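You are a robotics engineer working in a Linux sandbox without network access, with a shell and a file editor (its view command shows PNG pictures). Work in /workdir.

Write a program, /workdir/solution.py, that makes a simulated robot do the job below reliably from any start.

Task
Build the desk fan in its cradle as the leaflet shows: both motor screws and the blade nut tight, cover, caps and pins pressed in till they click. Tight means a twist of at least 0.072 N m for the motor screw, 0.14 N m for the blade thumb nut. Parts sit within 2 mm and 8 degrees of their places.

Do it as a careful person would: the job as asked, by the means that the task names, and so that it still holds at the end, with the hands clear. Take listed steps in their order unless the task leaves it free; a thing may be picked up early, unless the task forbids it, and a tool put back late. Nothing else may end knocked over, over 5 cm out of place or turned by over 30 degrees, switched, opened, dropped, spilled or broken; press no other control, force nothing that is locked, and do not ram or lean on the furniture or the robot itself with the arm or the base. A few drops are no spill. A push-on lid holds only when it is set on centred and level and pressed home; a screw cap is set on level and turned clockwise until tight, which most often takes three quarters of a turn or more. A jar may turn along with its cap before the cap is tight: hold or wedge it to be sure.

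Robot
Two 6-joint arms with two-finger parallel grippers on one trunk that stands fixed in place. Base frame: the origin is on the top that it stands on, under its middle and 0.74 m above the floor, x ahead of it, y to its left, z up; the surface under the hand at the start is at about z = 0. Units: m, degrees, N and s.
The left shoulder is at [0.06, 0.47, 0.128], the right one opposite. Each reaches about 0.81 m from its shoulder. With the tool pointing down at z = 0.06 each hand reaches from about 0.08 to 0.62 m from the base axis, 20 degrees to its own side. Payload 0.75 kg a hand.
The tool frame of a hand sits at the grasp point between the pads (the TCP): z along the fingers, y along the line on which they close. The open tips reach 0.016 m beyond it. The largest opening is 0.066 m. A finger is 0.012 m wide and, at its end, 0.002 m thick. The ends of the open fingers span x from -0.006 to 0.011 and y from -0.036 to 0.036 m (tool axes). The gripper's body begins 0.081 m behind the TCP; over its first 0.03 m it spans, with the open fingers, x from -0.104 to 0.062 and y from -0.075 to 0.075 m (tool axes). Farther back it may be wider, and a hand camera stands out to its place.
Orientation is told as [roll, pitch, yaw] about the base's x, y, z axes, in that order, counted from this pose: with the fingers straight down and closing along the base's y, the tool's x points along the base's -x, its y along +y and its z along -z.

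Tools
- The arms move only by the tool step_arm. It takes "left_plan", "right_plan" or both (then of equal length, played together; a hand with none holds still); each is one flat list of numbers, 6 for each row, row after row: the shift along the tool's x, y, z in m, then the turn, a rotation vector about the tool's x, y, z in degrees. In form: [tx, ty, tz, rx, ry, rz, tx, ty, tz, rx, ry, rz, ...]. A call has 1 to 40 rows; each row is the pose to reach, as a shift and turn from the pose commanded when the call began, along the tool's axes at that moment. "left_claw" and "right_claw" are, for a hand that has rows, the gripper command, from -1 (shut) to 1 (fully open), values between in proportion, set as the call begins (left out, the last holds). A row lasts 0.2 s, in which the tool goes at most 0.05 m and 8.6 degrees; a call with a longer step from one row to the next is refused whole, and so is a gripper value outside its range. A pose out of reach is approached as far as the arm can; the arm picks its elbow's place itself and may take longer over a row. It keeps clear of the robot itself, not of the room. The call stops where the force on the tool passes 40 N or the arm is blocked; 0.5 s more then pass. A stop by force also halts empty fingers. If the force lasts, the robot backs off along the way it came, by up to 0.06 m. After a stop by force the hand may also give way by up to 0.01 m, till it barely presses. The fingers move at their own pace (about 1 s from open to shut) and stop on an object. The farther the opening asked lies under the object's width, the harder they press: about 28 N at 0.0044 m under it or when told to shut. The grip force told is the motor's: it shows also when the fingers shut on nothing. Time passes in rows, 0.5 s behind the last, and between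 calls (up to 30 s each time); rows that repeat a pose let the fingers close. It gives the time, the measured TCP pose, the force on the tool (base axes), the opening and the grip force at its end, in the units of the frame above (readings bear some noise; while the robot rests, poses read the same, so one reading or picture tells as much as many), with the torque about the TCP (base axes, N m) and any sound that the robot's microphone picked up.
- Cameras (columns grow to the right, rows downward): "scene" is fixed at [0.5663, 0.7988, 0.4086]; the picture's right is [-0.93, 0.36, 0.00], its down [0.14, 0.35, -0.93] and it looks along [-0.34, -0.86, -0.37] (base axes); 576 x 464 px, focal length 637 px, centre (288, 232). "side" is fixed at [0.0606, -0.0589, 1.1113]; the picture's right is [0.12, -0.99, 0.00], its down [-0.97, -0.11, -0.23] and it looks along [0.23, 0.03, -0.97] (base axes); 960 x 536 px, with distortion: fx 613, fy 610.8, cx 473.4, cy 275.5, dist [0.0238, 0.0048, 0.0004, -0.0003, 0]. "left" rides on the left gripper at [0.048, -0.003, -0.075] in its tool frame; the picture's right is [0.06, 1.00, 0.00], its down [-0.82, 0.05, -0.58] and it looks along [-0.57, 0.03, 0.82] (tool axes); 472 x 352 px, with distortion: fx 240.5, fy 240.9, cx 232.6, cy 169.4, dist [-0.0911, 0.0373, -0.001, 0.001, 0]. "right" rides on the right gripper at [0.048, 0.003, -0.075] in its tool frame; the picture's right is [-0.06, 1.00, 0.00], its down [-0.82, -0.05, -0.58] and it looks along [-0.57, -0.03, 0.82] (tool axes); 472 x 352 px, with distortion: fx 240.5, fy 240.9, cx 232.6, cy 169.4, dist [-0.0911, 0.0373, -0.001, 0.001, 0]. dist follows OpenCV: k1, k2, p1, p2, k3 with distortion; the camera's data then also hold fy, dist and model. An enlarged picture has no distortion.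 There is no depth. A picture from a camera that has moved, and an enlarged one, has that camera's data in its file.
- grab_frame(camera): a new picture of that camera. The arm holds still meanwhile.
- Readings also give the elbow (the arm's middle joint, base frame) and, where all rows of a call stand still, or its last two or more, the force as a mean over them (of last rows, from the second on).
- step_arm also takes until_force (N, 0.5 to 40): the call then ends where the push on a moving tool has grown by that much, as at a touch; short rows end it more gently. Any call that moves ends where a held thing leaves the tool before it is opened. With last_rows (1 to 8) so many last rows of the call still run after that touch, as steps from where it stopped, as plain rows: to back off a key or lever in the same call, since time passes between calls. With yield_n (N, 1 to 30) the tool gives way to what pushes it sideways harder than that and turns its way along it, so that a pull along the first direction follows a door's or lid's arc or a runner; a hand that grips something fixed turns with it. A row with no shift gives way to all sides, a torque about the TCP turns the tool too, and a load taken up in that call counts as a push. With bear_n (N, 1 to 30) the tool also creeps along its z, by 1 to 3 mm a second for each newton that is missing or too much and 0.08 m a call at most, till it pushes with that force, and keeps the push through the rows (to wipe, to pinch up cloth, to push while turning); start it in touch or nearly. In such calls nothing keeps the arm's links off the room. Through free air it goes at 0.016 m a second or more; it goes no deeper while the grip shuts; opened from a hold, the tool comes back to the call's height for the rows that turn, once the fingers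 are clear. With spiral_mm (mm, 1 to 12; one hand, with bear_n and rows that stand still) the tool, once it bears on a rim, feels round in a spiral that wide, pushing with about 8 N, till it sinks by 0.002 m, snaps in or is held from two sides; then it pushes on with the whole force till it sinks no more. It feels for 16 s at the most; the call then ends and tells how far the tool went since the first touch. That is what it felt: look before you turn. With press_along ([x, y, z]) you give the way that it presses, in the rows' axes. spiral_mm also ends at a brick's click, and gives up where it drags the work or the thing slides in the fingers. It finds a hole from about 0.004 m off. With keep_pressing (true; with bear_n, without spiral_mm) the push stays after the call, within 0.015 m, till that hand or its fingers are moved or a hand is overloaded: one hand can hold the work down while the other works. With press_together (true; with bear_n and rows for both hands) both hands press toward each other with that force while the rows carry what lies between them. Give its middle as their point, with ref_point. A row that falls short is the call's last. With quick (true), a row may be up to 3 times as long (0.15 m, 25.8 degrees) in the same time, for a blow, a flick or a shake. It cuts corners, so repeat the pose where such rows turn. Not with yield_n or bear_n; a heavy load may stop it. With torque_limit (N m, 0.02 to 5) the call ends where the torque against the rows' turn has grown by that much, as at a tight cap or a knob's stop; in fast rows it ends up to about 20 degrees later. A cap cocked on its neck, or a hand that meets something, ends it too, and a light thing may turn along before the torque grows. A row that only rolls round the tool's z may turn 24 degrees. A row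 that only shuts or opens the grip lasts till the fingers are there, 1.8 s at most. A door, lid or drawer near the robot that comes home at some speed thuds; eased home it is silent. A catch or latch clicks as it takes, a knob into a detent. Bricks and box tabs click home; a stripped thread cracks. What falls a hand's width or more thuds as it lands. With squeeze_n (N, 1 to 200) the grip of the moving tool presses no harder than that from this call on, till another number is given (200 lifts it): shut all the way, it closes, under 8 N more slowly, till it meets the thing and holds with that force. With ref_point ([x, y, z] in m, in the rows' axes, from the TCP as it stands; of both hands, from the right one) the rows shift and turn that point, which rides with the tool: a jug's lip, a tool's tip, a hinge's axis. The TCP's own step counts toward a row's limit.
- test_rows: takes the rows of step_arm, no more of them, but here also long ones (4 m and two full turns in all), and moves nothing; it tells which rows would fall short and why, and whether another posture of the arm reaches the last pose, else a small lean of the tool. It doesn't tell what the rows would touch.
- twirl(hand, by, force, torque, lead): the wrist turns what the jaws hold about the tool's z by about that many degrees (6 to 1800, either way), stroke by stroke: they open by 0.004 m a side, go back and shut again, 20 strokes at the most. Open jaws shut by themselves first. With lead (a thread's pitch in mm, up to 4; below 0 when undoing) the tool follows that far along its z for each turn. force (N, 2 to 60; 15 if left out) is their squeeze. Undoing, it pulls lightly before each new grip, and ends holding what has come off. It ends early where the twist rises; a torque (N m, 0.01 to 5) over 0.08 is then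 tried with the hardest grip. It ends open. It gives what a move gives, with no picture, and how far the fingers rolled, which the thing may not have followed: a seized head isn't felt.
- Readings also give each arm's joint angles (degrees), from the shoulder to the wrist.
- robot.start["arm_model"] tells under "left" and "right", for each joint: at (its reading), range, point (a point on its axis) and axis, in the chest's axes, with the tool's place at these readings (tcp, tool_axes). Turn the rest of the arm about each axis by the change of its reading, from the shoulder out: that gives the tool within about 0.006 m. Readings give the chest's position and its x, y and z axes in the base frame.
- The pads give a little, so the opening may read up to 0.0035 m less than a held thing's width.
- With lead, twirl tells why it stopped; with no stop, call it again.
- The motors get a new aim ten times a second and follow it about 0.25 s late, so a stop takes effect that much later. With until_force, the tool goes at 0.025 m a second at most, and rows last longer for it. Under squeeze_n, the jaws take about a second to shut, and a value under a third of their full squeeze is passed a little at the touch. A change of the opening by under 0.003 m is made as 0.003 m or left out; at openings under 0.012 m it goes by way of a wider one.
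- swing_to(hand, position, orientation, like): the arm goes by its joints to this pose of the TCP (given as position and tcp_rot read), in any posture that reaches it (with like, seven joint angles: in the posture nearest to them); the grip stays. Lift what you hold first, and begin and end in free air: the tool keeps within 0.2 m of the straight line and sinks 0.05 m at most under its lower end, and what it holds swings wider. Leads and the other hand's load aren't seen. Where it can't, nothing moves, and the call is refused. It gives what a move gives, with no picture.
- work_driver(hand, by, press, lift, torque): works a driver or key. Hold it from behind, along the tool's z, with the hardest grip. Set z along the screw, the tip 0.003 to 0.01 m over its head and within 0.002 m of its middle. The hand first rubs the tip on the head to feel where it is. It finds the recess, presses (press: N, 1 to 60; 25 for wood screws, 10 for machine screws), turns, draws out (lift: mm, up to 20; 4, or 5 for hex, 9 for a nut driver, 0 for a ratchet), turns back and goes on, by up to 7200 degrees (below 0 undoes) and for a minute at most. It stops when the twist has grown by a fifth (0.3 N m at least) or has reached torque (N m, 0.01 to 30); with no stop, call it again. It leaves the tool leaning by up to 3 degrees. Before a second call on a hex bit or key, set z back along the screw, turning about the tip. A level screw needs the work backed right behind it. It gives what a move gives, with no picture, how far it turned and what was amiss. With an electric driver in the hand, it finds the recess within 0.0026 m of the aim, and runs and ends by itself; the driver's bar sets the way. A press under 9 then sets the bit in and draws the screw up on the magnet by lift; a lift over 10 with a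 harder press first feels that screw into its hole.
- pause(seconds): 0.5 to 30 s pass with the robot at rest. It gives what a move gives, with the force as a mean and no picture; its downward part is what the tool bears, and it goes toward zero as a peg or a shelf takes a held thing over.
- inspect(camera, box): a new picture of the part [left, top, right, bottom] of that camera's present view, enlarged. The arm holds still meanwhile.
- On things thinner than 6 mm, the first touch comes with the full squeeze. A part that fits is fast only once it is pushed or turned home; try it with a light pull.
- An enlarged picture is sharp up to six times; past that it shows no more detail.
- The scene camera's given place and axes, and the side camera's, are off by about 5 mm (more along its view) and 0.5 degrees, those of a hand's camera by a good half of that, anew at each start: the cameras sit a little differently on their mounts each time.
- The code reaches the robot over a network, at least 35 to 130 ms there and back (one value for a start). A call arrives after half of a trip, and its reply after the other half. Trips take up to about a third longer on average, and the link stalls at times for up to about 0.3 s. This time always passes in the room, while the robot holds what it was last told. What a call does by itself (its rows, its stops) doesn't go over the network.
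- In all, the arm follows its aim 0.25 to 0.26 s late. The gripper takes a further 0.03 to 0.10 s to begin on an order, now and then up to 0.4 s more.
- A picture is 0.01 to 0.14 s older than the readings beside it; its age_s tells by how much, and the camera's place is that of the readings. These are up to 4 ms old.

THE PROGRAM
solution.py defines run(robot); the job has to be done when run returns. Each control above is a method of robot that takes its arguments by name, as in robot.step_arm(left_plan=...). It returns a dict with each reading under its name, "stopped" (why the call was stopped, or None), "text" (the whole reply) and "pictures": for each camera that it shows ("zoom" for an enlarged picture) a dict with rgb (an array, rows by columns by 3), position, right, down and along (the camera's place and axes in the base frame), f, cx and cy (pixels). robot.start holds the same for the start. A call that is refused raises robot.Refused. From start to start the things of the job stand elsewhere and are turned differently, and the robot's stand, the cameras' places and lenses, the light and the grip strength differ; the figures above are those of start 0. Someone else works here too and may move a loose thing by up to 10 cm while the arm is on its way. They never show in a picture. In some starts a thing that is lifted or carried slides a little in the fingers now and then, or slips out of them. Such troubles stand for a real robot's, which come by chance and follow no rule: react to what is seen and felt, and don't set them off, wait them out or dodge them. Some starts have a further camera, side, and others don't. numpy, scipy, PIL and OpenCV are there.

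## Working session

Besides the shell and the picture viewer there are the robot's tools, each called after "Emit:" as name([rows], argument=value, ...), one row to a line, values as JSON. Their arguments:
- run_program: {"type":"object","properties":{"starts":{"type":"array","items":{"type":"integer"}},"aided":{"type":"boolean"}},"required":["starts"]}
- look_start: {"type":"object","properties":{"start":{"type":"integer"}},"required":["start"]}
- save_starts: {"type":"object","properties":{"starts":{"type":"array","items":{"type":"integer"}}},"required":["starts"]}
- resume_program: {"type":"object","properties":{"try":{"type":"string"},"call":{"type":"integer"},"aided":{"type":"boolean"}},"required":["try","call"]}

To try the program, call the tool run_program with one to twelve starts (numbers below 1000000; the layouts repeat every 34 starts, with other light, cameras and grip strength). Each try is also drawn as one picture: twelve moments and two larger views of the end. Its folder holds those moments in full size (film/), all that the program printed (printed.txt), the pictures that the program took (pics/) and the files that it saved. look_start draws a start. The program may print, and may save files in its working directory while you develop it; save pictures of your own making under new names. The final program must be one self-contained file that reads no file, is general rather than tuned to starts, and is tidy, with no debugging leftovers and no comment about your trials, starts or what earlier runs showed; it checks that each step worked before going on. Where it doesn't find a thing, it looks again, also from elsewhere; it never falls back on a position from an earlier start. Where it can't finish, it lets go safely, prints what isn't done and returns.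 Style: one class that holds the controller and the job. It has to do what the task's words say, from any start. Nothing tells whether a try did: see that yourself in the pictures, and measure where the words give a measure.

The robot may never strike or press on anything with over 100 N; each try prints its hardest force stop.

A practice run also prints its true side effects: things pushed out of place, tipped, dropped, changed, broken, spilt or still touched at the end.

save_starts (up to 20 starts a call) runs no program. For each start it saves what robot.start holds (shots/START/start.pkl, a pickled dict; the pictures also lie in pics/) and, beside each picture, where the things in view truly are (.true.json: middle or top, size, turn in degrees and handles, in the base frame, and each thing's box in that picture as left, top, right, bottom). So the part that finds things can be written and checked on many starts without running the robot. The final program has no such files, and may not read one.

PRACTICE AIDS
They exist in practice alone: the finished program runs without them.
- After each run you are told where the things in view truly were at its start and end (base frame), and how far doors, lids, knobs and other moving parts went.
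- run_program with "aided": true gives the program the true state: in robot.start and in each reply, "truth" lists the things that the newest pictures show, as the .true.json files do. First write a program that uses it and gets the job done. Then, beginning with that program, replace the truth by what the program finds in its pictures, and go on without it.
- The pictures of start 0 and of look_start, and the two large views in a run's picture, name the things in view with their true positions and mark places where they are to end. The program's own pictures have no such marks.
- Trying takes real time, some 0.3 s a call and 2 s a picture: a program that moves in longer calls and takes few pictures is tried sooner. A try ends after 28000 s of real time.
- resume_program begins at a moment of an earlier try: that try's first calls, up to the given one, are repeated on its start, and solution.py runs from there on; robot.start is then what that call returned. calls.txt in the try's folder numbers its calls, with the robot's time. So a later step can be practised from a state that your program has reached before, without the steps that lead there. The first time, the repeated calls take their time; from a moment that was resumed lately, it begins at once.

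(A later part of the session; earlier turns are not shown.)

```bash
cd /workdir; cat src/20_robot.py src/30_vision.py
```

```text
class FanBuilder:
    def __init__(self, robot):
        self.robot, self.reply = robot, robot.start
        self.random = np.random.default_rng(0)
        self.blocks = {name: np.array(blocks, float) for name, blocks in BENCH.items()}
        self.blocks["driver"] = np.array([(-5.5, 424, 0, 23, 23, 4, 228)])
        self.left, self.right = self.arms = [self.new_arm("left", 1), self.new_arm("right", -1)]
        self.things = []
        self.note(robot.start)
        self.note_stands()

    def new_arm(self, name, side):
        lens = self.reply["pictures"][name]
        arm = SimpleNamespace(name=name, side=side, stand=shift(0.06, side * 0.47, 0.128), load=None, claw=1.0,
                              signs=np.array([-side, 1, 1, -side, 1, -side]), aim=self.told_pose(name),
                              lag=np.array([PLAY, -PLAY]), way=np.zeros(6, int), errors=np.zeros(18), sights=[],
                              size=np.array(lens["rgb"].shape[1::-1]), lens=lens, lost_aim=False)
        arm.told_mount = inverse(arm.aim) @ self.told_camera(lens)
        arm.base, arm.zeros, arm.mount = self.geometry(arm, arm.errors)
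        return arm

    # -------------------------------------------------------------- readings

    def told_pose(self, name):
        pose = shift(*self.reply[name + "_position"])
        pose[:3, :3] = Rotation.from_euler("xyz", self.reply[name + "_tcp_rot"], degrees=True).as_matrix()
        return pose @ DOWN

    @staticmethod
    def told_camera(shot):
        pose = shift(*shot["position"])
        pose[:3, :3] = Rotation.from_matrix(np.c_[shot["right"], shot["down"], shot["along"]]).as_matrix()
        return pose

    @staticmethod
    def geometry(arm, errors):
        """The shoulder's pose in the cradle's frame, the joint zeros and the camera's mount."""
        return shift(-0.293, 0.02) @ arm.stand @ motion(errors[:6]), errors[6:12], arm.told_mount @ motion(errors[12:])

    def told_angles(self, arm, pose):
        """The read joint angles, sharpened by a read tool pose."""
        angles = np.radians(np.delete(self.reply[arm.name + "_joint angles"], 2)) * arm.signs
        frames = chain(arm.stand, angles)
        miss = np.r_[pose[:3, 3] - frames[6, :3, 3], step_of(pose @ inverse(frames[6]))[3:]]
        weight = np.array([20, 20, 20, 3, 3, 3])
        rows = np.r_[jacobian(frames, pose[:3, 3]) * weight[:, None], np.eye(6)]
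        return angles + np.linalg.lstsq(rows, np.r_[miss * weight, np.zeros(6)], rcond=None)[0]

    def note(self, reply):
        self.reply = reply
        for arm in self.arms:
            arm.read = self.told_angles(arm, self.told_pose(arm.name))
            arm.width = reply[arm.name + "_width"]
        return reply

    def note_stands(self):
        middle = (self.left.base[:2, 3] + self.right.base[:2, 3]) / 2 / MM
        self.blocks["pole"] = np.array([(middle[0] - 60, middle[1], 0, 58, 58, 58, 40),
                                        (middle[0] - 70, middle[1], 0, 40, 30, 10, 2000)])
        for arm in self.arms:
            x, y = arm.base[:2, 3] / MM
            self.blocks[arm.name + " base"] = np.array([(x, y, 0, 104, 104, 90, 25), (x, y, 0, 72, 72, 72, 160),
                                                        (x - 140, y, 0, 60, 50, 0, 90)])

    @staticmethod
    def angles(arm):
        return arm.read + arm.zeros

    def tool(self, arm):
        """Where the tool truly is, in the cradle's frame."""
        return chain(arm.base, self.angles(arm))[6]

    def other(self, arm):
        return self.right if arm is self.left else self.left

    # ------------------------------------------------------------ clearances

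    def balls(self, arm, angles, width, load):
        """Centres (posture, ball) and radii of the arm's body, then its fingers, then its load."""
        fingers = np.vstack([(FINGER * MM + (0, width / 2, 0, 0)) * (1, side, 1, 1) for side in (1, -1)])
        balls = [BODY[:, 1:] * MM, fingers]
        if load is not None:
            balls.append(np.c_[apply(load.pose, load.part.balls[:, :3]), load.part.balls[:, 3]])
        balls = np.vstack(balls)
        owners = np.r_[BODY[:, 0], np.full(len(balls) - len(BODY), 6)].astype(int)
        frames = chain(arm.base, np.atleast_2d(angles))[:, owners]
        return np.einsum("nbij,bj->nbi", frames[..., :3, :3], balls[:, :3]) + frames[..., :3, 3], balls[:, 3]

    def gaps(self, centres, ignore=()):
        """The distance from each point to the nearest block."""
        blocks = np.vstack([blocks for name, blocks in self.blocks.items() if name not in ignore])
        x, y, yaw, length, width, corner, top = (blocks * (MM, MM, DEG, MM, MM, MM, MM)).T
        dx, dy = centres[..., :1] - x, centres[..., 1:2] - y
        u = np.abs(dx * np.cos(yaw) + dy * np.sin(yaw)) - length + corner
        v = np.abs(dy * np.cos(yaw) - dx * np.sin(yaw)) - width + corner
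        beside = np.hypot(np.maximum(u, 0), np.maximum(v, 0)) + np.minimum(np.maximum(u, v), 0) - corner
        above = centres[..., 2:] - top
        inside = np.minimum(np.maximum(beside, above), 0)
        return (np.hypot(np.maximum(beside, 0), np.maximum(above, 0)) + inside).min(-1)

    def clearance(self, arm, angles, width=None, load=None, touching=None, alone=False):
        """For each posture the least gaps of the arm's body and of its fingers with their load.

        touching: the blocks that fingers and load may touch, as they then may the table.
        """
        centres, radii = self.balls(arm, angles, arm.width if width is None else width, load)
        count = len(BODY)
        body = np.minimum(self.gaps(centres[:, :count]), centres[:, :count, 2])
        tips = self.gaps(centres[:, count:], touching or ())
        gaps = np.c_[body, np.minimum(tips, centres[:, count:, 2]) if touching is None else tips] - radii
        hand, upper = slice(11, None), slice(0, 3)
        own = norm(centres[:, hand, None] - centres[:, None, upper]) - radii[hand, None] - radii[upper]
        gaps[:, hand] = np.minimum(gaps[:, hand], own.min(2))
        if not alone:
            mate = self.other(arm)
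            others, sizes = self.balls(mate, self.angles(mate), mate.width, mate.load)
            near = norm(others[0, :, None] - centres[:, 13]).min(1) < 0.5
            if near.any():
                apart = norm(centres[:, :, None] - others[0, near]) - sizes[near] - radii[:, None]
                gaps = np.minimum(gaps, apart.min(2) - 8 * MM)
        gaps[:, 0] = 1
        return gaps[:, :count].min(1), gaps[:, count:].min(1)

    def room(self, arm, angles, **options):
        return np.minimum(*self.clearance(arm, angles, load=arm.load, **options))

    # ---------------------------------------------------------------- moving

    @staticmethod
    def spread_out(arm, corners, stride):
        """Postures along the joint-space path, at most a stride (m, or 3 rad per m) apart."""
        path = [corners[0]]
        for start, end in zip(corners, corners[1:]):
            tools = chain(arm.base, np.linspace(start, end, 9))[:, 6]
            turns = norm(np.diff(tools[:, :3, :3], axis=0).reshape(8, 9)) / np.sqrt(2)
            longest = max(norm(np.diff(tools[:, :3, 3], axis=0)).max(), turns.max() / 3, np.abs(end - start).max() / 32)
            path += list(np.linspace(start, end, int(8 * longest / stride) + 2)[1:])

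    def route(self, arm, goal, margin=18 * MM):
        """The corners of a free joint-space path to the goal."""
        start = self.angles(arm)
        ends = self.room(arm, [start, goal])

        def free(corners):
            path = self.spread_out(arm, corners, 0.02)
            away = [np.abs(path - end).max(1) * 0.08 for end in (start, goal)]
            needed = np.minimum(margin, np.minimum(ends[0] + away[0], ends[1] + away[1]) - 2 * MM)
            return (self.room(arm, path) > needed).all()

        def lifted(angles, height):
            higher = posture(arm.base, raised(chain(arm.base, angles)[6], height))
            return angles - (0, height * 2, 0, 0, 0, 0) if higher is None else higher

        ways = [[]] + [[lifted(start, a), lifted(goal, b)] for a, b in
                       ((0.04, 0.04), (0.1, 0.04), (0.04, 0.1), (0.1, 0.1), (0.18, 0.18))]
        for way in ways:
            if free([start, *way, goal]):
                return [start, *way, goal]
        found = []
        for attempt in range(400):
            first, last = ways[1 + attempt % 5]
            count = 1 + attempt // 5 % 2
            between = np.linspace(first, last, count + 2)[1:-1] + self.random.normal(0, 0.15 + attempt / 800, (count, 6))
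            corners = [start, first, *np.clip(between, LOWEST, HIGHEST), last, goal]
            if self.room(arm, corners[2:-2]).min() > margin and free(corners):
                found.append(corners)
                if len(found) == 4:
                    break
        if not found:
            raise Trouble(f"no free way for the {arm.name} arm")
        return min(found, key=lambda corners: norm(np.diff(corners, axis=0)).sum())

    def send(self, arm, poses, **options):
        """Commands the poses, given as the robot reads them, one to a row."""
        while poses:
            rows = [step_of(inverse(arm.aim) @ pose) / (1, 1, 1, DEG, DEG, DEG) for pose in poses[:40]]
            rows = list(itertools.takewhile(lambda row: norm(row[3:]) < 165, rows))
            reply = self.note(self.robot.step_arm(**{arm.name + "_plan": np.ravel(rows).tolist()}, **options))
            arm.aim, poses = poses[len(rows) - 1], poses[len(rows):]
            if reply["stopped"]:
                for each in self.arms:
                    each.aim = self.told_pose(each.name)
                raise Trouble(reply["stopped"])

    def drive(self, arm, path, push=0.0, rest=0, learn=True, **options):
        """Runs through the postures, each joint aimed ahead by what friction holds it back."""
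        aims, before = [], self.angles(arm)
        for angles in path:
            change = angles - before
            arm.way = np.where(np.abs(change) > 0.08 * DEG, change > 0, arm.way).astype(int)
            aims.append(angles - arm.zeros - arm.lag[arm.way, range(6)])
            before = np.where(np.abs(change) > 0.08 * DEG, angles, before)
        aims[-1] = aims[-1] + push
        poses = [arm.aim]
        for pose in chain(arm.stand, aims + aims[-1:] * rest)[:, 6]:
            step = step_of(inverse(poses[-1]) @ pose)
            count = int(max(norm(step[:3]) / 0.049, norm(step[3:]) / (8.5 * DEG))) + 1
            poses += [blend(poses[-1], pose, (i + 1) / count) for i in range(count)]
        self.send(arm, poses[1:], **options)
        if learn:
            miss = np.clip(self.angles(arm) - path[-1], -1.2 * DEG, 1.2 * DEG)
            arm.lag[arm.way, range(6)] += 0.55 * miss
            arm.lag[1 - arm.way, range(6)] += 0.25 * miss
            middle, play = arm.lag.mean(0), np.clip((arm.lag[0] - arm.lag[1]) / 2, 0.5 * PLAY, 1.6 * PLAY)
            arm.lag = np.array([middle + play, middle - play])

    def travel(self, arm, pose, rest=1):
        """Takes the tool to the pose through free air."""
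        goal = pose if np.ndim(pose) == 1 else posture(arm.base, pose)
        if goal is None:
            raise Trouble(f"out of the {arm.name} arm's reach")
        path = self.spread_out(arm, self.route(arm, goal), 0.04)
        ease = [path[-1] + (path[-2] - path[-1]) * 0.25] if len(path) > 2 else []
        self.drive(arm, [*path[1:-1], *ease, goal], rest=rest)

    def line(self, arm, pose, stride):
        start = self.tool(arm)
        step = step_of(inverse(start) @ pose)
        count = int(max(norm(step[:3]), norm(step[3:]) / 4) / stride) + 1
        path = [posture(arm.base, blend(start, pose, (i + 1) / count)) for i in range(count)]
        if path[-1] is None:
            raise Trouble(f"out of the {arm.name} arm's reach")
        return [angles for angles in path if angles is not None]

    def glide(self, arm, pose, stride=0.012, **options):
        """Takes the tool straight to the pose."""
        self.drive(arm, self.line(arm, pose, stride), **options)

    def settle(self, arm, pose, within=0.5, point=(0, 0, 0), height=1.2, tries=12):
        """Nudges the arm till a point of the tool is that near (mm) to its place, sideways and in height."""
        for _ in range(tries):
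            miss = (apply(self.tool(arm), point) - apply(pose, point)) / MM
            if norm(miss[:2]) < within and abs(miss[2]) < height:
                break
            self.glide(arm, pose, rest=1)
        return norm((apply(self.tool(arm), point) - apply(pose, point))[:2]) / MM

    def roll(self, arm, angle, stride=23, rest=0, **options):
        """Turns the last joint alone, clockwise as seen from behind; returns how far it trails (degrees)."""
        steps = np.linspace(0, angle, int(abs(angle) / stride) + 2)[1:].tolist() + [angle] * rest
        self.send(arm, [arm.aim @ turn(z=step) for step in steps], **options)
        return np.degrees(self.told_angles(arm, arm.aim)[5] - arm.read[5])

    def set_claw(self, arm, width, **options):
        arm.claw = float(np.clip(width / 0.033 - 1, -1, 1))
        still = {arm.name + "_plan": [0.0] * 6, arm.name + "_claw": arm.claw}
        self.note(self.robot.step_arm(**still, **options))

    def park(self, arm):
        self.travel(arm, PARKED * (arm.side, 1, 1, 1, 1, 1), rest=0)

    # ---------------------------------------------------------- edge fitting

    @staticmethod
    def project(picture, points):
        """Pixels and depths of points."""
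        seen = apply(picture.view, points)
        depth = np.maximum(seen[..., 2], 1e-3)
        return seen[..., :2] / depth[..., None] * picture.f + picture.centre, depth

    @staticmethod
    def hides(model, points, eye):
        """Whether the model stands between the eye and each point (all in its frame)."""
        way = unit(eye - points)
        if not model.top:
            probes, hidden = points[:, None] + way[:, None] * np.arange(0.8, 34, 1.2)[:, None] * MM, False
            for a, b, ra, rb, _ in model.tubes:
                share = (probes - a) @ (b - a) / norm(b - a) ** 2
                off = norm(probes - a - share[..., None] * (b - a))
                hidden |= ((share > 0) & (share < 1) & (off < ra + (rb - ra) * share - 0.35 * MM)).any(1)
            return hidden
        rise = np.maximum(way[:, 2], 0.05)
        near = np.maximum(-points[:, 2] / rise, 1.2 * MM)
        far = np.minimum((model.top - points[:, 2]) / rise, norm(eye - points))
        run = near[:, None] + np.maximum(far - near, 0)[:, None] * np.linspace(0, 1, 48) ** 1.5
        probes = points[:, None] + way[:, None] * run[..., None]
        cells = np.clip(np.round(probes[..., :2] / MM * 2 + 400).astype(int), 0, 799)
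        return (model.relief[cells[..., 1], cells[..., 0]] > probes[..., 2] + 0.3 * MM).any(1)

    @staticmethod
    def behind_fingers(picture, points):
        """Whether a finger stands between the camera and each point."""
        both = np.vstack([inverse(picture.view)[:3, 3], points])
        hidden = np.zeros(len(points), bool)
        for (tool, width), side in itertools.product(picture.hands, (1, -1)):
            local = apply(inverse(tool), both) * (1, side, 1) - (0, width / 2, 0)
            outside = local @ FINGER_WEDGE[:, :3].T - FINGER_WEDGE[:, 3]
            at_eye, at_point = outside[0], outside[1:]
            slope = at_point - at_eye
            cut = -at_eye / np.where(np.abs(slope) < 1e-12, 1e-12, slope)
            enter = np.where(slope < 0, cut, 0).max(1)
            leave = np.where(slope >= 0, cut, 1).min(1)
            hidden |= np.maximum(enter, 0) < np.minimum(leave, 1)
        return hidden

    def edges(self, model, pose, picture, screens=()):
        """The model's edge points that the picture can show, with tangents and tints."""
        eye = inverse(picture.view @ pose)[:3, 3]
        points, tangents, tints = [model.points], [model.tangents], [model.tints]
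        for a, b, ra, rb, tint in model.tubes:
            axis = unit(b - a)
            across = eye - a - axis * ((eye - a) @ axis)
            lean = (ra + (rb - ra) * ((eye - a) @ axis) / norm(b - a)) / max(norm(across), 1e-6)
            if abs(lean) < 0.9:
                count = max(int(norm(b - a) / model.step), 2)
                share = ((np.arange(count) + 0.5) / count)[:, None]
                for side in (1, -1):
                    out = unit(across) * lean + side * np.cross(axis, unit(across)) * np.sqrt(1 - lean ** 2)
                    start, end = a + out * ra, b + out * rb
                    points.append(start + (end - start) * share)
                    tangents.append(np.tile(side * unit(end - start), (count, 1)))
                    tints.append(np.tile(tint, (count, 1)))
        points, tangents, tints = np.vstack(points), np.vstack(tangents), np.vstack(tints)
        pixels, depth = self.project(picture, apply(pose, points))
        shown = (pixels > 4).all(1) & (pixels < np.array(picture.image.shape[1::-1]) - 5).all(1) & (depth > 0.02)
        points, tangents, tints = points[shown], tangents[shown], tints[shown]
        shown = ~self.hides(model, points, eye) & ~self.behind_fingers(picture, apply(pose, points))
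        for other, place in screens:
            into = inverse(place) @ pose
            shown &= ~self.hides(other, apply(into, points), apply(into, eye))
        return points[shown], tangents[shown], tints[shown]

    def outline(self, picture, pose, points, tangents):
        """Pixels, outward normals and pixels per metre of edge points."""
        pixels, depth = self.project(picture, apply(pose, points))
        along = unit(self.project(picture, apply(pose, points + tangents * 1e-4))[0] - pixels)
        return pixels, np.c_[-along[:, 1], along[:, 0]], picture.f / depth

    @staticmethod
    def match(picture, pixels, normals, tints, reach):
        """For each edge point the offset (px) and contrast of the best edge within its reach (px)."""
        span = int(np.clip(np.ceil(reach.max()), 2, 40)) + 2
        offsets = np.arange(-span, span + 1)
        along = np.c_[normals[:, 1], -normals[:, 0]]
        line = pixels[:, None] + normals[:, None] * offsets[:, None]
        profile = 0
        for aside in (-1.5, 0, 1.5):
            at = (line + aside * along[:, None]).astype(np.float32)
            profile = profile + cv2.remap(picture.image, at, None, cv2.INTER_LINEAR,
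                                          borderMode=cv2.BORDER_REPLICATE) / 3
        fall = profile[:, :-2] - profile[:, 2:]
        fall = np.where(tints.any(1)[:, None], np.einsum("nkc,nc->nk", fall, tints), norm(fall) * 0.6)
        before, here, after = fall[:, :-2], fall[:, 1:-1], fall[:, 2:]
        offsets = offsets[2:-2]
        peak = (here > before) & (here >= after) & (np.abs(offsets) <= reach[:, None] + 1)
        strong = np.maximum(np.where(peak, here, 0).max(1, keepdims=True), 1e-6)
        merit = np.where(peak, np.minimum(here / strong, 0.6), 0) * np.exp(-(offsets / reach[:, None]) ** 2)
        rows, best = np.arange(len(pixels)), merit.argmax(1)
        a, b, c = before[rows, best], here[rows, best], after[rows, best]
        fine = np.clip((a - c) / np.minimum(2 * (a - 2 * b + c), -1e-6), -0.5, 0.5)
        return offsets[best] + fine, np.where(merit[rows, best] > 0, b, 0)

    def fit(self, model, pictures, guess, slack, reach, screens=(), prior=None):
        """Fits the model's pose to the pictures.

        slack: how far (mm, degrees; the model's axes) it may lie from the prior pose.
        reach: how far (mm) from the guess its edges are sought at first.
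        The result tells the share of the edges that were found, and how sure the pose is.
        """
        pose, prior = guess, guess if prior is None else prior
        stiffness = 1 / (np.array(slack, float) * UNITS) ** 2
        result = SimpleNamespace(pose=guess, share=0.0, count=0, spread=np.full(6, np.inf), grip=np.zeros((6, 6)))
        reaches = [reach] + [r for r in (4.0, 2.5, 1.5, 1.0) if r < reach] + [0.7, 0.6]
        for number, reach in enumerate(reaches):
            if number in (0, 2):
                sets = [(p, *self.edges(model, pose, p, screens)) for p in pictures]
                sets = [s for s in sets if len(s[1])]
            if not sets:
                return result
            rows, misses, contrasts, noises = [], [], [], []
            for picture, points, tangents, tints in sets:
                pixels, normals, scale = self.outline(picture, pose, points, tangents)
                offset, contrast = self.match(picture, pixels, normals, tints, np.maximum(reach * MM * scale, 1.5))
                to_camera = picture.view @ pose
                seen = apply(to_camera, points)
                pull = np.c_[normals, -(normals * seen[:, :2]).sum(1) / seen[:, 2]] @ to_camera[:3, :3]
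                rows.append(np.c_[pull, np.cross(points, pull)])
                misses.append(offset / scale)
                contrasts.append(contrast)
                noises.append(np.hypot(0.25 / scale, 0.08 * MM))
            rows, misses, contrasts, noises = (np.concatenate(x) for x in (rows, misses, contrasts, noises))
            trust = np.clip((contrasts - 1.0) / 4.0, 0, 1)
            away, change = step_of(inverse(prior) @ pose), np.zeros(6)
            for limit in (1.2, 0.8, 0.6, 0.45):
                limit = np.maximum(limit * reach * MM, 4 * noises)
                weight = trust * np.clip(1 - ((misses - rows @ change) / limit) ** 2, 0, 1) ** 2 / (3 * noises) ** 2
                grip = rows.T @ (rows * weight[:, None])
                change = np.linalg.solve(grip + np.diag(stiffness), rows.T @ (weight * misses) - stiffness * away)
            pose = pose @ motion(change)
        found = trust * (np.abs(misses - rows @ change) < 3 * noises)
        return SimpleNamespace(pose=pose, share=found.mean(), count=found.sum(), grip=grip,
                               spread=np.sqrt(np.diag(np.linalg.inv(grip + np.diag(stiffness)))))

    def search(self, model, picture, guess, radius, yaws, grain, keep=3, screens=()):
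        """The best few poses among the guess shifted (mm) and turned on the level."""
        pivot = shift(*apply(guess, model.middle))
        blur = max(0.55 * grain * MM * picture.f / self.project(picture, pivot[:3, 3])[1], 0.6)
        shrink = min(1.0, 1.2 / blur)
        image = cv2.resize(picture.image, None, fx=shrink, fy=shrink, interpolation=cv2.INTER_AREA)
        image = cv2.GaussianBlur(image, (0, 0), blur * shrink)
        slopes = np.concatenate([cv2.Sobel(image, cv2.CV_32F, 1, 0), cv2.Sobel(image, cv2.CV_32F, 0, 1)], 2) / 4
        slopes[[0, -1]] = slopes[:, [0, -1]] = 0
        side = np.arange(-int(radius / grain), int(radius / grain) + 1) * grain * MM
        grid = np.array([(x, y, 0) for x in side for y in side if np.hypot(x, y) <= radius * MM + 1e-9])
        found, listed = [], np.inf
        for yaw in yaws:
            pose = pivot @ turn(z=yaw) @ inverse(pivot) @ guess
            if abs(yaw - listed) > 20:
                listed, edges = yaw, self.edges(model, pose, picture, screens)
                points, tangents, tints = (x[::max(len(edges[0]) // 90, 1)] for x in edges)
            if len(points) < 8:
                continue
            pixels, normals, _ = self.outline(picture, pose, points, tangents)
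            at = np.round((self.project(picture, apply(pose, points) + grid[:, None])[0] + 0.5) * shrink - 0.5).astype(int)
            slope = slopes[np.clip(at[..., 1], 0, len(image) - 1), np.clip(at[..., 0], 0, image.shape[1] - 1)]
            fall = -(slope[..., :3] * normals[:, :1] + slope[..., 3:] * normals[:, 1:])
            fall = np.where(tints.any(1), (fall * tints).sum(2), norm(fall) * 0.6)
            score = (fall / (np.abs(fall) + 4)).mean(1)
            found.append((score.max(), shift(*grid[score.argmax()]) @ pose, points))
        best = []
        for _, pose, points in sorted(found, key=lambda item: -item[0]):
            if all(norm(apply(pose, points) - apply(other, points)).max() > 4 * grain * MM for other in best):
                best.append(pose)
            if len(best) == keep:
                break
        return best
```

```bash
cd /workdir; cat src/40_look.py src/42_survey.py src/50_things.py src/55_handle.py src/60_job.py
```

```text
    # --------------------------------------------------------------- looking

    def picture(self, arm, points=None, margin=6.0, most=5.0):
        """An undistorted picture from a hand's camera, enlarged to the points with a margin (mm)."""
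        size, lens = arm.size, arm.lens
        low, high = np.zeros(2), size
        if points is not None:
            seen = apply(inverse(self.tool(arm) @ arm.mount), points)
            depth = np.maximum(seen[:, 2:], 0.02)
            rays = np.clip(np.vstack([(seen[:, :2] + way * margin * MM) / depth for way in (1, -1)]), -1.2, 1.2)
            square = (rays ** 2).sum(1, keepdims=True)
            pixels = rays * (1 + lens["dist"][0] * square + lens["dist"][1] * square ** 2) * lens["f"]
            pixels = np.clip(pixels + (lens["cx"], lens["cy"]), 0, size)
            span = size * np.clip((np.ptp(pixels, axis=0) / size).max(), 1 / most, 1)
            low = np.clip((pixels.min(0) + pixels.max(0) - span) / 2, 0, size - span)
            high = low + span
        return self.snap(arm, low, high)

    def snap(self, arm, low, high):
        shot = self.robot.inspect(camera=arm.name, box=np.r_[low, high].tolist())["pictures"]["zoom"]
        read = self.told_angles(arm, self.told_camera(shot) @ inverse(arm.told_mount))
        tool, mate = chain(arm.base, read + arm.zeros)[6], self.other(arm)
        image = shot["rgb"].astype(np.float32)
        return SimpleNamespace(image=cv2.GaussianBlur(image, (0, 0), 0.7), f=shot["f"], read=read, tool=tool,
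                               centre=np.array([shot["cx"], shot["cy"]]) - 0.5, view=inverse(tool @ arm.mount),
                               hands=[(tool, arm.width), (self.tool(mate), mate.width)])

    def eye_pose(self, arm, target, distance, roll=0.0, slant=(0.0, 0.0), up=0.25):
        """The tool pose from which the camera sees the target, above the fingers, from that far.

        slant: the line of sight's lean (degrees) outward from the shoulder and to the left of that.
        roll: the camera's turn about that line; at 0 the fingers are on the shoulder's side.
        """
        out = np.degrees(np.arctan2(*(np.array(target) - arm.base[:3, 3])[1::-1]))
        sight = shift(*target) @ turn(z=out) @ turn(slant[1], -slant[0]) @ turn(z=roll - 90) @ turn(x=180)
        return sight @ shift(z=-distance) @ turn(x=-np.degrees(np.arctan(up))) @ inverse(arm.mount)

    # ----------------------------------------------------------- calibration

    def match_readings(self):
        """Learns how the told places of the cameras go with the told tool poses."""
        steps = {arm.name: [] for arm in self.arms}
        for _ in range(4):
            self.note(self.robot.pause(seconds=1.5))
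            for arm in self.arms:
                shot = self.robot.inspect(camera=arm.name, box=[0, 0, *arm.size.tolist()])["pictures"]["zoom"]
                steps[arm.name].append(step_of(inverse(self.told_pose(arm.name) @ arm.told_mount) @ self.told_camera(shot)))
        for arm in self.arms:
            arm.told_mount = arm.told_mount @ motion(np.mean(steps[arm.name][1:], 0))

    def recalibrate(self, arm):
        """Fits the arm's errors to all its sights of the cradle."""
        reads = np.array([sight.read for sight in arm.sights])

        def misses(errors):
            base, zeros, mount = self.geometry(arm, errors)
            cameras = chain(base, reads + zeros)[:, 6] @ mount
            return np.array([sight.scale @ step_of(camera @ sight.cradle) for sight, camera in zip(arm.sights, cameras)])

        for number in range(6):
            miss = misses(arm.errors)
            trust = 1 / np.sqrt(1 + (miss ** 2).sum(1, keepdims=True) / (15 if number > 2 else np.inf))
            slopes = np.array([((misses(arm.errors + step) - miss) * trust).ravel() for step in np.eye(18) * 1e-6]).T / 1e-6
            rows = np.r_[slopes, np.diag(1 / DOUBT)]
            arm.errors = arm.errors - np.linalg.lstsq(rows, np.r_[(miss * trust).ravel(), arm.errors / DOUBT], rcond=None)[0]
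        arm.base, arm.zeros, arm.mount = self.geometry(arm, arm.errors)
        self.note_stands()
        return (misses(arm.errors) ** 2).sum(1)

    def sight_cradle(self, arm):
        """Finds the cradle in a new picture and adds that to the arm's sights."""
        count = len(arm.sights)
        picture = self.picture(arm) if count < 2 else self.picture(arm, CRADLE.points, 25 if count < 4 else 8)
        tries = [(12, 2, (0,))] * (count > 3) + [(40, 3, (-4, 0, 4))] * (count > 0) + [(110, 4.5, range(-8, 9, 4))]
        for radius, grain, yaws in tries:
            fits = []
            for guess in self.search(CRADLE, picture, shift(), radius, yaws, grain):
                for lean in [(0, 0)] + [(4, 0), (-4, 0), (0, 4), (0, -4)] * (radius > 20):
                    rough = self.fit(CRADLE, [picture], guess @ turn(*lean), (20, 20, 20, 5, 5, 5), 3 * grain)
                    fits.append(self.fit(CRADLE, [picture], rough.pose, (20, 20, 20, 5, 5, 5), 3))
            best = max(fits, key=lambda fit: fit.count, default=None)
            if best and best.share > 0.62 and best.count > 200:
                noise = 2 * np.linalg.inv(best.grip) + np.diag(np.array([0.25, 0.25, 0.25, 0.06, 0.06, 0.06]) * UNITS) ** 2
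                arm.sights.append(SimpleNamespace(read=picture.read, cradle=picture.view @ best.pose,
                                                  scale=np.linalg.inv(np.linalg.cholesky(noise))))
                return self.recalibrate(arm)

    def calibrate(self, arm):
        """Looks at the cradle from many sides to learn where the arm and its camera truly are."""
        views = [(0.36, 0, (10, 0)), (0.34, 60, (15, 0)), (0.34, -60, (15, 0)), (0.3, 0, (-5, 15)), (0.3, 180, (15, 0)),
                 (0.27, 110, (30, -15)), (0.27, -110, (30, 15)), (0.3, 0, (30, -20)), (0.25, 90, (0, 10)),
                 (0.25, -90, (0, -10)), (0.24, 150, (-5, -12)), (0.24, -150, (35, 12)), (0.26, 30, (20, 25)),
                 (0.26, -30, (-5, -22)), (0.3, 75, (35, 0)), (0.3, -75, (5, 20)), (0.33, 20, (0, 0))]
        for distance, roll, slant in views:
            for _ in range(40):
                goal = posture(arm.base, self.eye_pose(arm, (0.015, 0, 0), distance, roll, slant, 0.3))
                if goal is not None and self.room(arm, goal) > 0.03 and chain(arm.base, goal)[6, 2, 3] > 0.11:
                    self.travel(arm, goal, rest=2)
                    misses = self.sight_cradle(arm)
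                    if misses is not None and (misses < 25).sum() >= 12:
                        return
                    break
                distance, roll = distance + self.random.normal(0.002, 0.01), roll + self.random.normal(0, 8)
                slant = slant + self.random.normal((1, 0), 3)
        if len(arm.sights) < 6:
            raise Trouble("the cradle wasn't found")


    # ---------------------------------------------------------------- survey

    def viewpoint(self, arm, target, distance, floor=0.1, slant=(0, 0), scatter=14):
        """A free posture, near the present one, in which the camera sees the target; with its cost."""
        best = (np.inf, None)
        for attempt in range(260):
            if attempt > 90 and best[1] is not None:
                break
            away = self.random.normal(0, scatter * (0.4 + attempt / 130), 2)
            far = distance * self.random.uniform(0.92, 1.08 + attempt / 1000)
            pose = self.eye_pose(arm, target, far, self.random.uniform(-180, 180), away + slant)
            goal = posture(arm.base, pose)
            if goal is None or pose[2, 3] < floor or goal[2] < 30 * DEG:
                continue
            cost = norm(away) / 10 + np.abs(goal - self.angles(arm)).max() * 0.5
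            if cost < best[0] and self.room(arm, goal).min() > 0.022:
                sight = np.linspace(target, (pose @ arm.mount)[:3, 3], 12)[3:]
                if self.gaps(sight).min() > 0.015:
                    best = (cost, goal)
        return best

    def sweep(self, spots):
        """Overlapping pictures of the bench round the spots."""
        pictures = []
        for arm in self.arms:
            for x, y in spots:
                if (y > 0) == (arm is self.left):
                    cost, goal = self.viewpoint(arm, (x, y, 0), 0.29, 0.12)
                    if goal is not None:
                        self.work_with(arm)
                        self.travel(arm, goal)
                        pictures.append(self.snap(arm, arm.size * (0.19, 0.02), arm.size * (0.81, 0.64)))
        return pictures

    def work_with(self, arm):
        """Gets the other arm out of the way."""
        mate = self.other(arm)
        if np.abs(self.angles(mate) - PARKED * (mate.side, 1, 1, 1, 1, 1)).max() > 4 * DEG:
            self.park(mate)


    # ---------------------------------------------------------------- things

    def add_thing(self, part, pose):
        thing = SimpleNamespace(part=part, name=f"{part.name} {len(self.things)}", fitted=False)
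        self.things.append(thing)
        self.note_thing(thing, pose)
        return thing

    def note_thing(self, thing, pose):
        """Records where a thing stands, and the room that it takes."""
        thing.pose = pose
        if tilt(pose) < 8:
            x, y, z = pose[:3, 3] / MM
            self.blocks[thing.name] = thing.part.blocks + (x, y, heading(pose), 0, 0, 0, z)
        else:
            thing.pose = pose if thing.part.fold else belly_down(pose)
            (x, y, z), r = apply(pose, thing.part.balls[:, :3]).T / MM, thing.part.balls[:, 3] / MM
            self.blocks[thing.name] = np.c_[x, y, 0 * r, r, r, r, z + r]

    def the(self, part):
        return next(thing for thing in self.things if thing.part is part)

    def screens(self, arm, thing):
        """The other things that may hide some of the thing from the arm's camera."""
        screens = []
        for other in self.things:
            if arm.load is not None and other is arm.load.thing:
                if other is not thing:
                    screens.append((other.part.model, self.tool(arm) @ arm.load.pose))
            elif other is not thing and other.name in self.blocks:
                apart = norm(other.pose[:2, 3] - thing.pose[:2, 3])
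                if apart < other.part.radius + thing.part.radius + 0.03:
                    screens.append((other.part.model, other.pose))
        return screens

    def close_up(self, arm, part, pose, margin):
        return self.picture(arm, apply(pose, part.balls[:, :3]), margin + part.balls[:, 3].max() / MM)

    @staticmethod
    def slack(part, aside, up, lean, spin):
        return aside, aside, up, lean, lean, spin if part.fold else 0.01

    def locate(self, arm, thing, radius):
        """Fits a standing thing in a new picture; it is sought that far (mm) from where it was."""
        part, screens = thing.part, self.screens(arm, thing)
        picture = self.close_up(arm, part, thing.pose, radius + 3)
        guesses = [thing.pose]
        if radius > 3:
            guesses += self.search(part.model, picture, thing.pose, radius, (-4, 0, 4) if part.fold else (0,), 1, 2, screens)
        slack = self.slack(part, 8, 1.5, 0.4, 8) if tilt(thing.pose) < 30 else (0.7, 8, 8, 10, 2, 0.01)
        best = max((self.fit(part.model, [picture], guess, slack, 2, screens) for guess in guesses), key=lambda fit: fit.count)
        if best.share > 0.55 and best.count > 25:
            self.note_thing(thing, best.pose)
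            return True
        return False

    def examine(self, thing):
        """Finds out from two sides how a pin lies."""
        middle = apply(thing.pose, PIN.model.middle)
        arm = min(self.arms, key=lambda arm: norm(arm.base[:2, 3] - middle[:2]))
        self.work_with(arm)
        pictures = []
        for slant in ((12, 22), (12, -22)):
            _, goal = self.viewpoint(arm, middle, 0.15, 0.06, slant, 7)
            if goal is not None:
                self.travel(arm, goal, rest=3)
                pictures.append(self.picture(arm, [middle], 28))
        screens = self.screens(arm, thing)
        guesses = [guess for picture in pictures
                   for guess in self.search(PIN.model, picture, thing.pose, 10, range(0, 360, 8), 1, 2, screens)]
        fits = [self.fit(PIN.model, pictures, guess, (5, 5, 5, 12, 12, 0.01), 3, screens) for guess in guesses]
        best = max(fits, key=lambda fit: fit.count, default=None)
        if best is None or best.share < 0.55:
            raise Moved("a push pin isn't where it was")
        self.note_thing(thing, best.pose)

    def check_load(self, arm, radius=2.5):
        """Fits the held thing in a new picture, and returns its pose."""
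        load, part = arm.load, arm.load.part
        if not part.width - 5 * MM < arm.width < part.width + 3.5 * MM:
            raise Trouble(f"the {part.name} isn't held well")
        picture = self.close_up(arm, part, self.tool(arm) @ load.pose, radius + 3)
        guess = picture.tool @ load.pose
        hold = apply(guess, part.hold)
        closing = picture.tool[:3, 1]
        guesses = [shift(*hold) @ turn(*closing * lean) @ shift(*-hold) @ guess for lean in (0, 5, -5)]
        slack = self.slack(part, 2, 1.5, 3, 3)
        best = max((self.fit(part.model, [picture], start, slack, radius, prior=guess) for start in guesses), key=lambda fit: fit.count)
        if best.share < 0.45:
            raise Trouble(f"the {part.name} isn't seen in the fingers")
        load.pose = inverse(picture.tool) @ best.pose
        return best.pose

    # -------------------------------------------------------------- grasping

    @staticmethod
    def grasps(thing):
        """The ways to hold a thing, as the tool's poses in the thing's frame."""
        part = thing.part
        if part is PIN:
            for lean, closing in itertools.product(range(-50, 51, 10), ACROSS):
                aslant = shift(*part.hold) @ turn(y=tilt(thing.pose) + lean) @ shift(-lean / 20 * MM, 0, -4.5 * MM)
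                yield aslant @ turn(z=closing) @ DOWN @ shift(*-FINGER_ENDS)
            return
        for closing, lean in itertools.product(part.closings, (0, 10, -10, 20, -20, 30, -30)):
            ends = shift(*part.hold) @ turn(z=closing) @ shift(z=3 * MM * abs(np.sin(lean * DEG)))
            yield ends @ turn(y=lean) @ DOWN @ shift(*-FINGER_ENDS)

    def ease(self, arm, poses, width, touching):
        """How awkward it is for the arm to take the tool poses; infinite where it can't."""
        postures = [posture(arm.base, pose) for pose in poses]
        if any(angles is None for angles in postures):
            return np.inf
        body, fingers = (gaps.min() / MM for gaps in self.clearance(arm, postures, width, None, touching, True))
        if body < 8 or fingers < -0.5:
            return np.inf
        margins = np.minimum(postures - LOWEST, HIGHEST - postures).min(0) / DEG
        return (np.maximum(1 - margins / (10, 10, 22, 20, 22, 20), 0) ** 2).sum() * 6 \
            + max(1 - body / 30, 0) ** 2 * 3 + max(1 - fingers / 5, 0) ** 2 * 6 + ((180 - tilt(poses[0])) / 17) ** 2

    def plan(self, thing, seats, touching=(), arms=None):
        """The best way to take the thing to one of the seats: (cost, arm, grasp, seat)."""
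        part, picks = thing.part, []
        for arm, grasp in itertools.product(arms or self.arms, self.grasps(thing)):
            tool = thing.pose @ grasp
            poses = [tool, tool @ shift(z=-0.05), raised(tool, 0.025)]
            picks.append((self.ease(arm, poses, part.width + part.spare, [thing.name]), arm, grasp))
        best = (np.inf, None, None, None)
        for cost, arm, grasp in sorted(picks, key=lambda pick: pick[0])[:60]:
            for seat in seats if cost < best[0] - 0.1 else ():
                poses = [seat @ grasp, raised(seat @ grasp, 0.045)]
                total = cost + self.ease(arm, poses, part.width + 6 * MM, [thing.name, *touching])
                if total < best[0]:
                    best = (total, arm, grasp, seat)
        return best

    def pick(self, arm, thing, grasp):
        """Takes the thing up, steered by the camera."""
        part, planned = thing.part, thing.pose
        self.work_with(arm)
        self.set_claw(arm, part.width + part.spare)
        depth = max(part.blocks[:, 6].max() * MM - part.hold[2], 0)
        self.travel(arm, thing.pose @ grasp @ shift(z=-depth - 0.035), rest=2)
        if not self.locate(arm, thing, 10):
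            raise Moved(f"the {part.name} isn't where it was")
        self.glide(arm, thing.pose @ grasp @ shift(z=-0.018), rest=2)
        if not self.locate(arm, thing, 2):
            raise Moved(f"the {part.name} isn't where it was")
        self.settle(arm, thing.pose @ grasp @ shift(z=-0.011), 0.9, FINGER_ENDS, 2)
        self.glide(arm, thing.pose @ grasp, 0.004, rest=2)
        self.settle(arm, thing.pose @ grasp, 0.9, FINGER_ENDS, 0.7, 4)
        self.set_claw(arm, 0)
        pose = inverse(self.tool(arm)) @ thing.pose
        pose[1, 3] -= apply(pose, part.hold)[1]
        arm.load = SimpleNamespace(thing=thing, part=part, pose=pose)
        del self.blocks[thing.name]
        self.glide(arm, raised(self.tool(arm), 0.022), 0.006, rest=1)
        self.check_load(arm)

    # ------------------------------------------------------------- inserting

    def pushing(self, arm, point, force):
        """The joint offsets that make the arm push at a point with that force."""
        return jacobian(chain(arm.base, self.angles(arm)), point)[:3].T @ force / STIFFNESS

    def relax(self, arm):
        """Aims the arm at where it is, so that it pushes no more."""
        self.drive(arm, [self.angles(arm)], push=arm.lag[arm.way, range(6)] - arm.lag.mean(0), rest=1, learn=False)

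    def let_go(self, arm, gap=8):
        load = arm.load
        self.relax(arm)
        self.note_thing(load.thing, self.tool(arm) @ load.pose)
        self.set_claw(arm, load.part.width + gap * MM)
        arm.load = None
        self.glide(arm, self.tool(arm) @ shift(z=-0.03), 0.006, rest=1)

    def insert(self, arm, guide, place, entry):
        """Lowers the held thing to its place in the guide's frame; returns how far (mm) it stays above.

        entry: how far (mm) above its place it first meets something.
        """
        load = arm.load

        def goal(height):
            return raised(guide.pose @ place, height * MM) @ inverse(load.pose)

        self.travel(arm, goal(entry + 22), rest=2)
        for height in (entry + 8, entry + 2):
            self.check_load(arm)
            if guide.part is not None:
                self.locate(arm, guide, 2)
            self.glide(arm, goal(height), 0.006, rest=2)
        self.settle(arm, goal(entry + 2), 0.45, load.pose[:3, 3], 1.0)
        push = self.pushing(arm, (guide.pose @ place)[:3, 3], (0, 0, -3))
        self.glide(arm, goal(0), 0.003, rest=3, push=push, learn=False)
        return step_of(inverse(guide.pose @ place) @ self.tool(arm) @ load.pose) / UNITS

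    def free_seats(self, thing, near):
        """Poses in which the thing could lie on the bare bench, the nearest to a point first."""
        part = thing.part
        grid = np.array([(x, y, 0) for x in np.arange(-0.2, 0.21, 0.02) for y in np.arange(-0.34, 0.35, 0.02)])
        free = grid[self.gaps(grid, [thing.name]) > part.radius + (0.04 if part is PIN else 0.018)]
        lie = shift(z=4.1 * MM) @ turn(y=-80) @ shift(z=-0.016) if part is PIN else shift()
        for spot in free[np.argsort(norm(free[:, :2] - near))][::3][:12]:
            yield [shift(*spot) @ turn(z=yaw) @ lie for yaw in range(0, 360, 30)]

    def set_aside(self, thing, near):
        for seats in self.free_seats(thing, near):
            cost, arm, grasp, seat = self.plan(thing, seats)
            if arm is not None:
                self.pick(arm, thing, grasp)
                self.insert(arm, BENCH_TOP, seat, 3)
                self.let_go(arm)
                return
        raise Trouble(f"no place to put the {thing.part.name}")

    # ------------------------------------------------------------------- job

    def mount(self, thing, guide, place, entry):
        """Takes a thing to its place on the guide, by way of the bench's middle if no one arm can."""
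        fold = thing.part.fold
        places = [place @ turn(z=yaw) for yaw in np.arange(0, 360, 360 / (fold if fold in range(1, 6) else 24))]
        touching = [self.the(HOUSING).name, "plate", "brackets"]
        cost, arm, grasp, seat = self.plan(thing, [guide.pose @ place for place in places], touching)
        if arm is None:
            self.set_aside(thing, (-0.13, 0.02))
            cost, arm, grasp, seat = self.plan(thing, [guide.pose @ place for place in places], touching)
        place = inverse(guide.pose) @ seat
        self.pick(arm, thing, grasp)
        self.insert(arm, guide, place, entry)
        return arm
```

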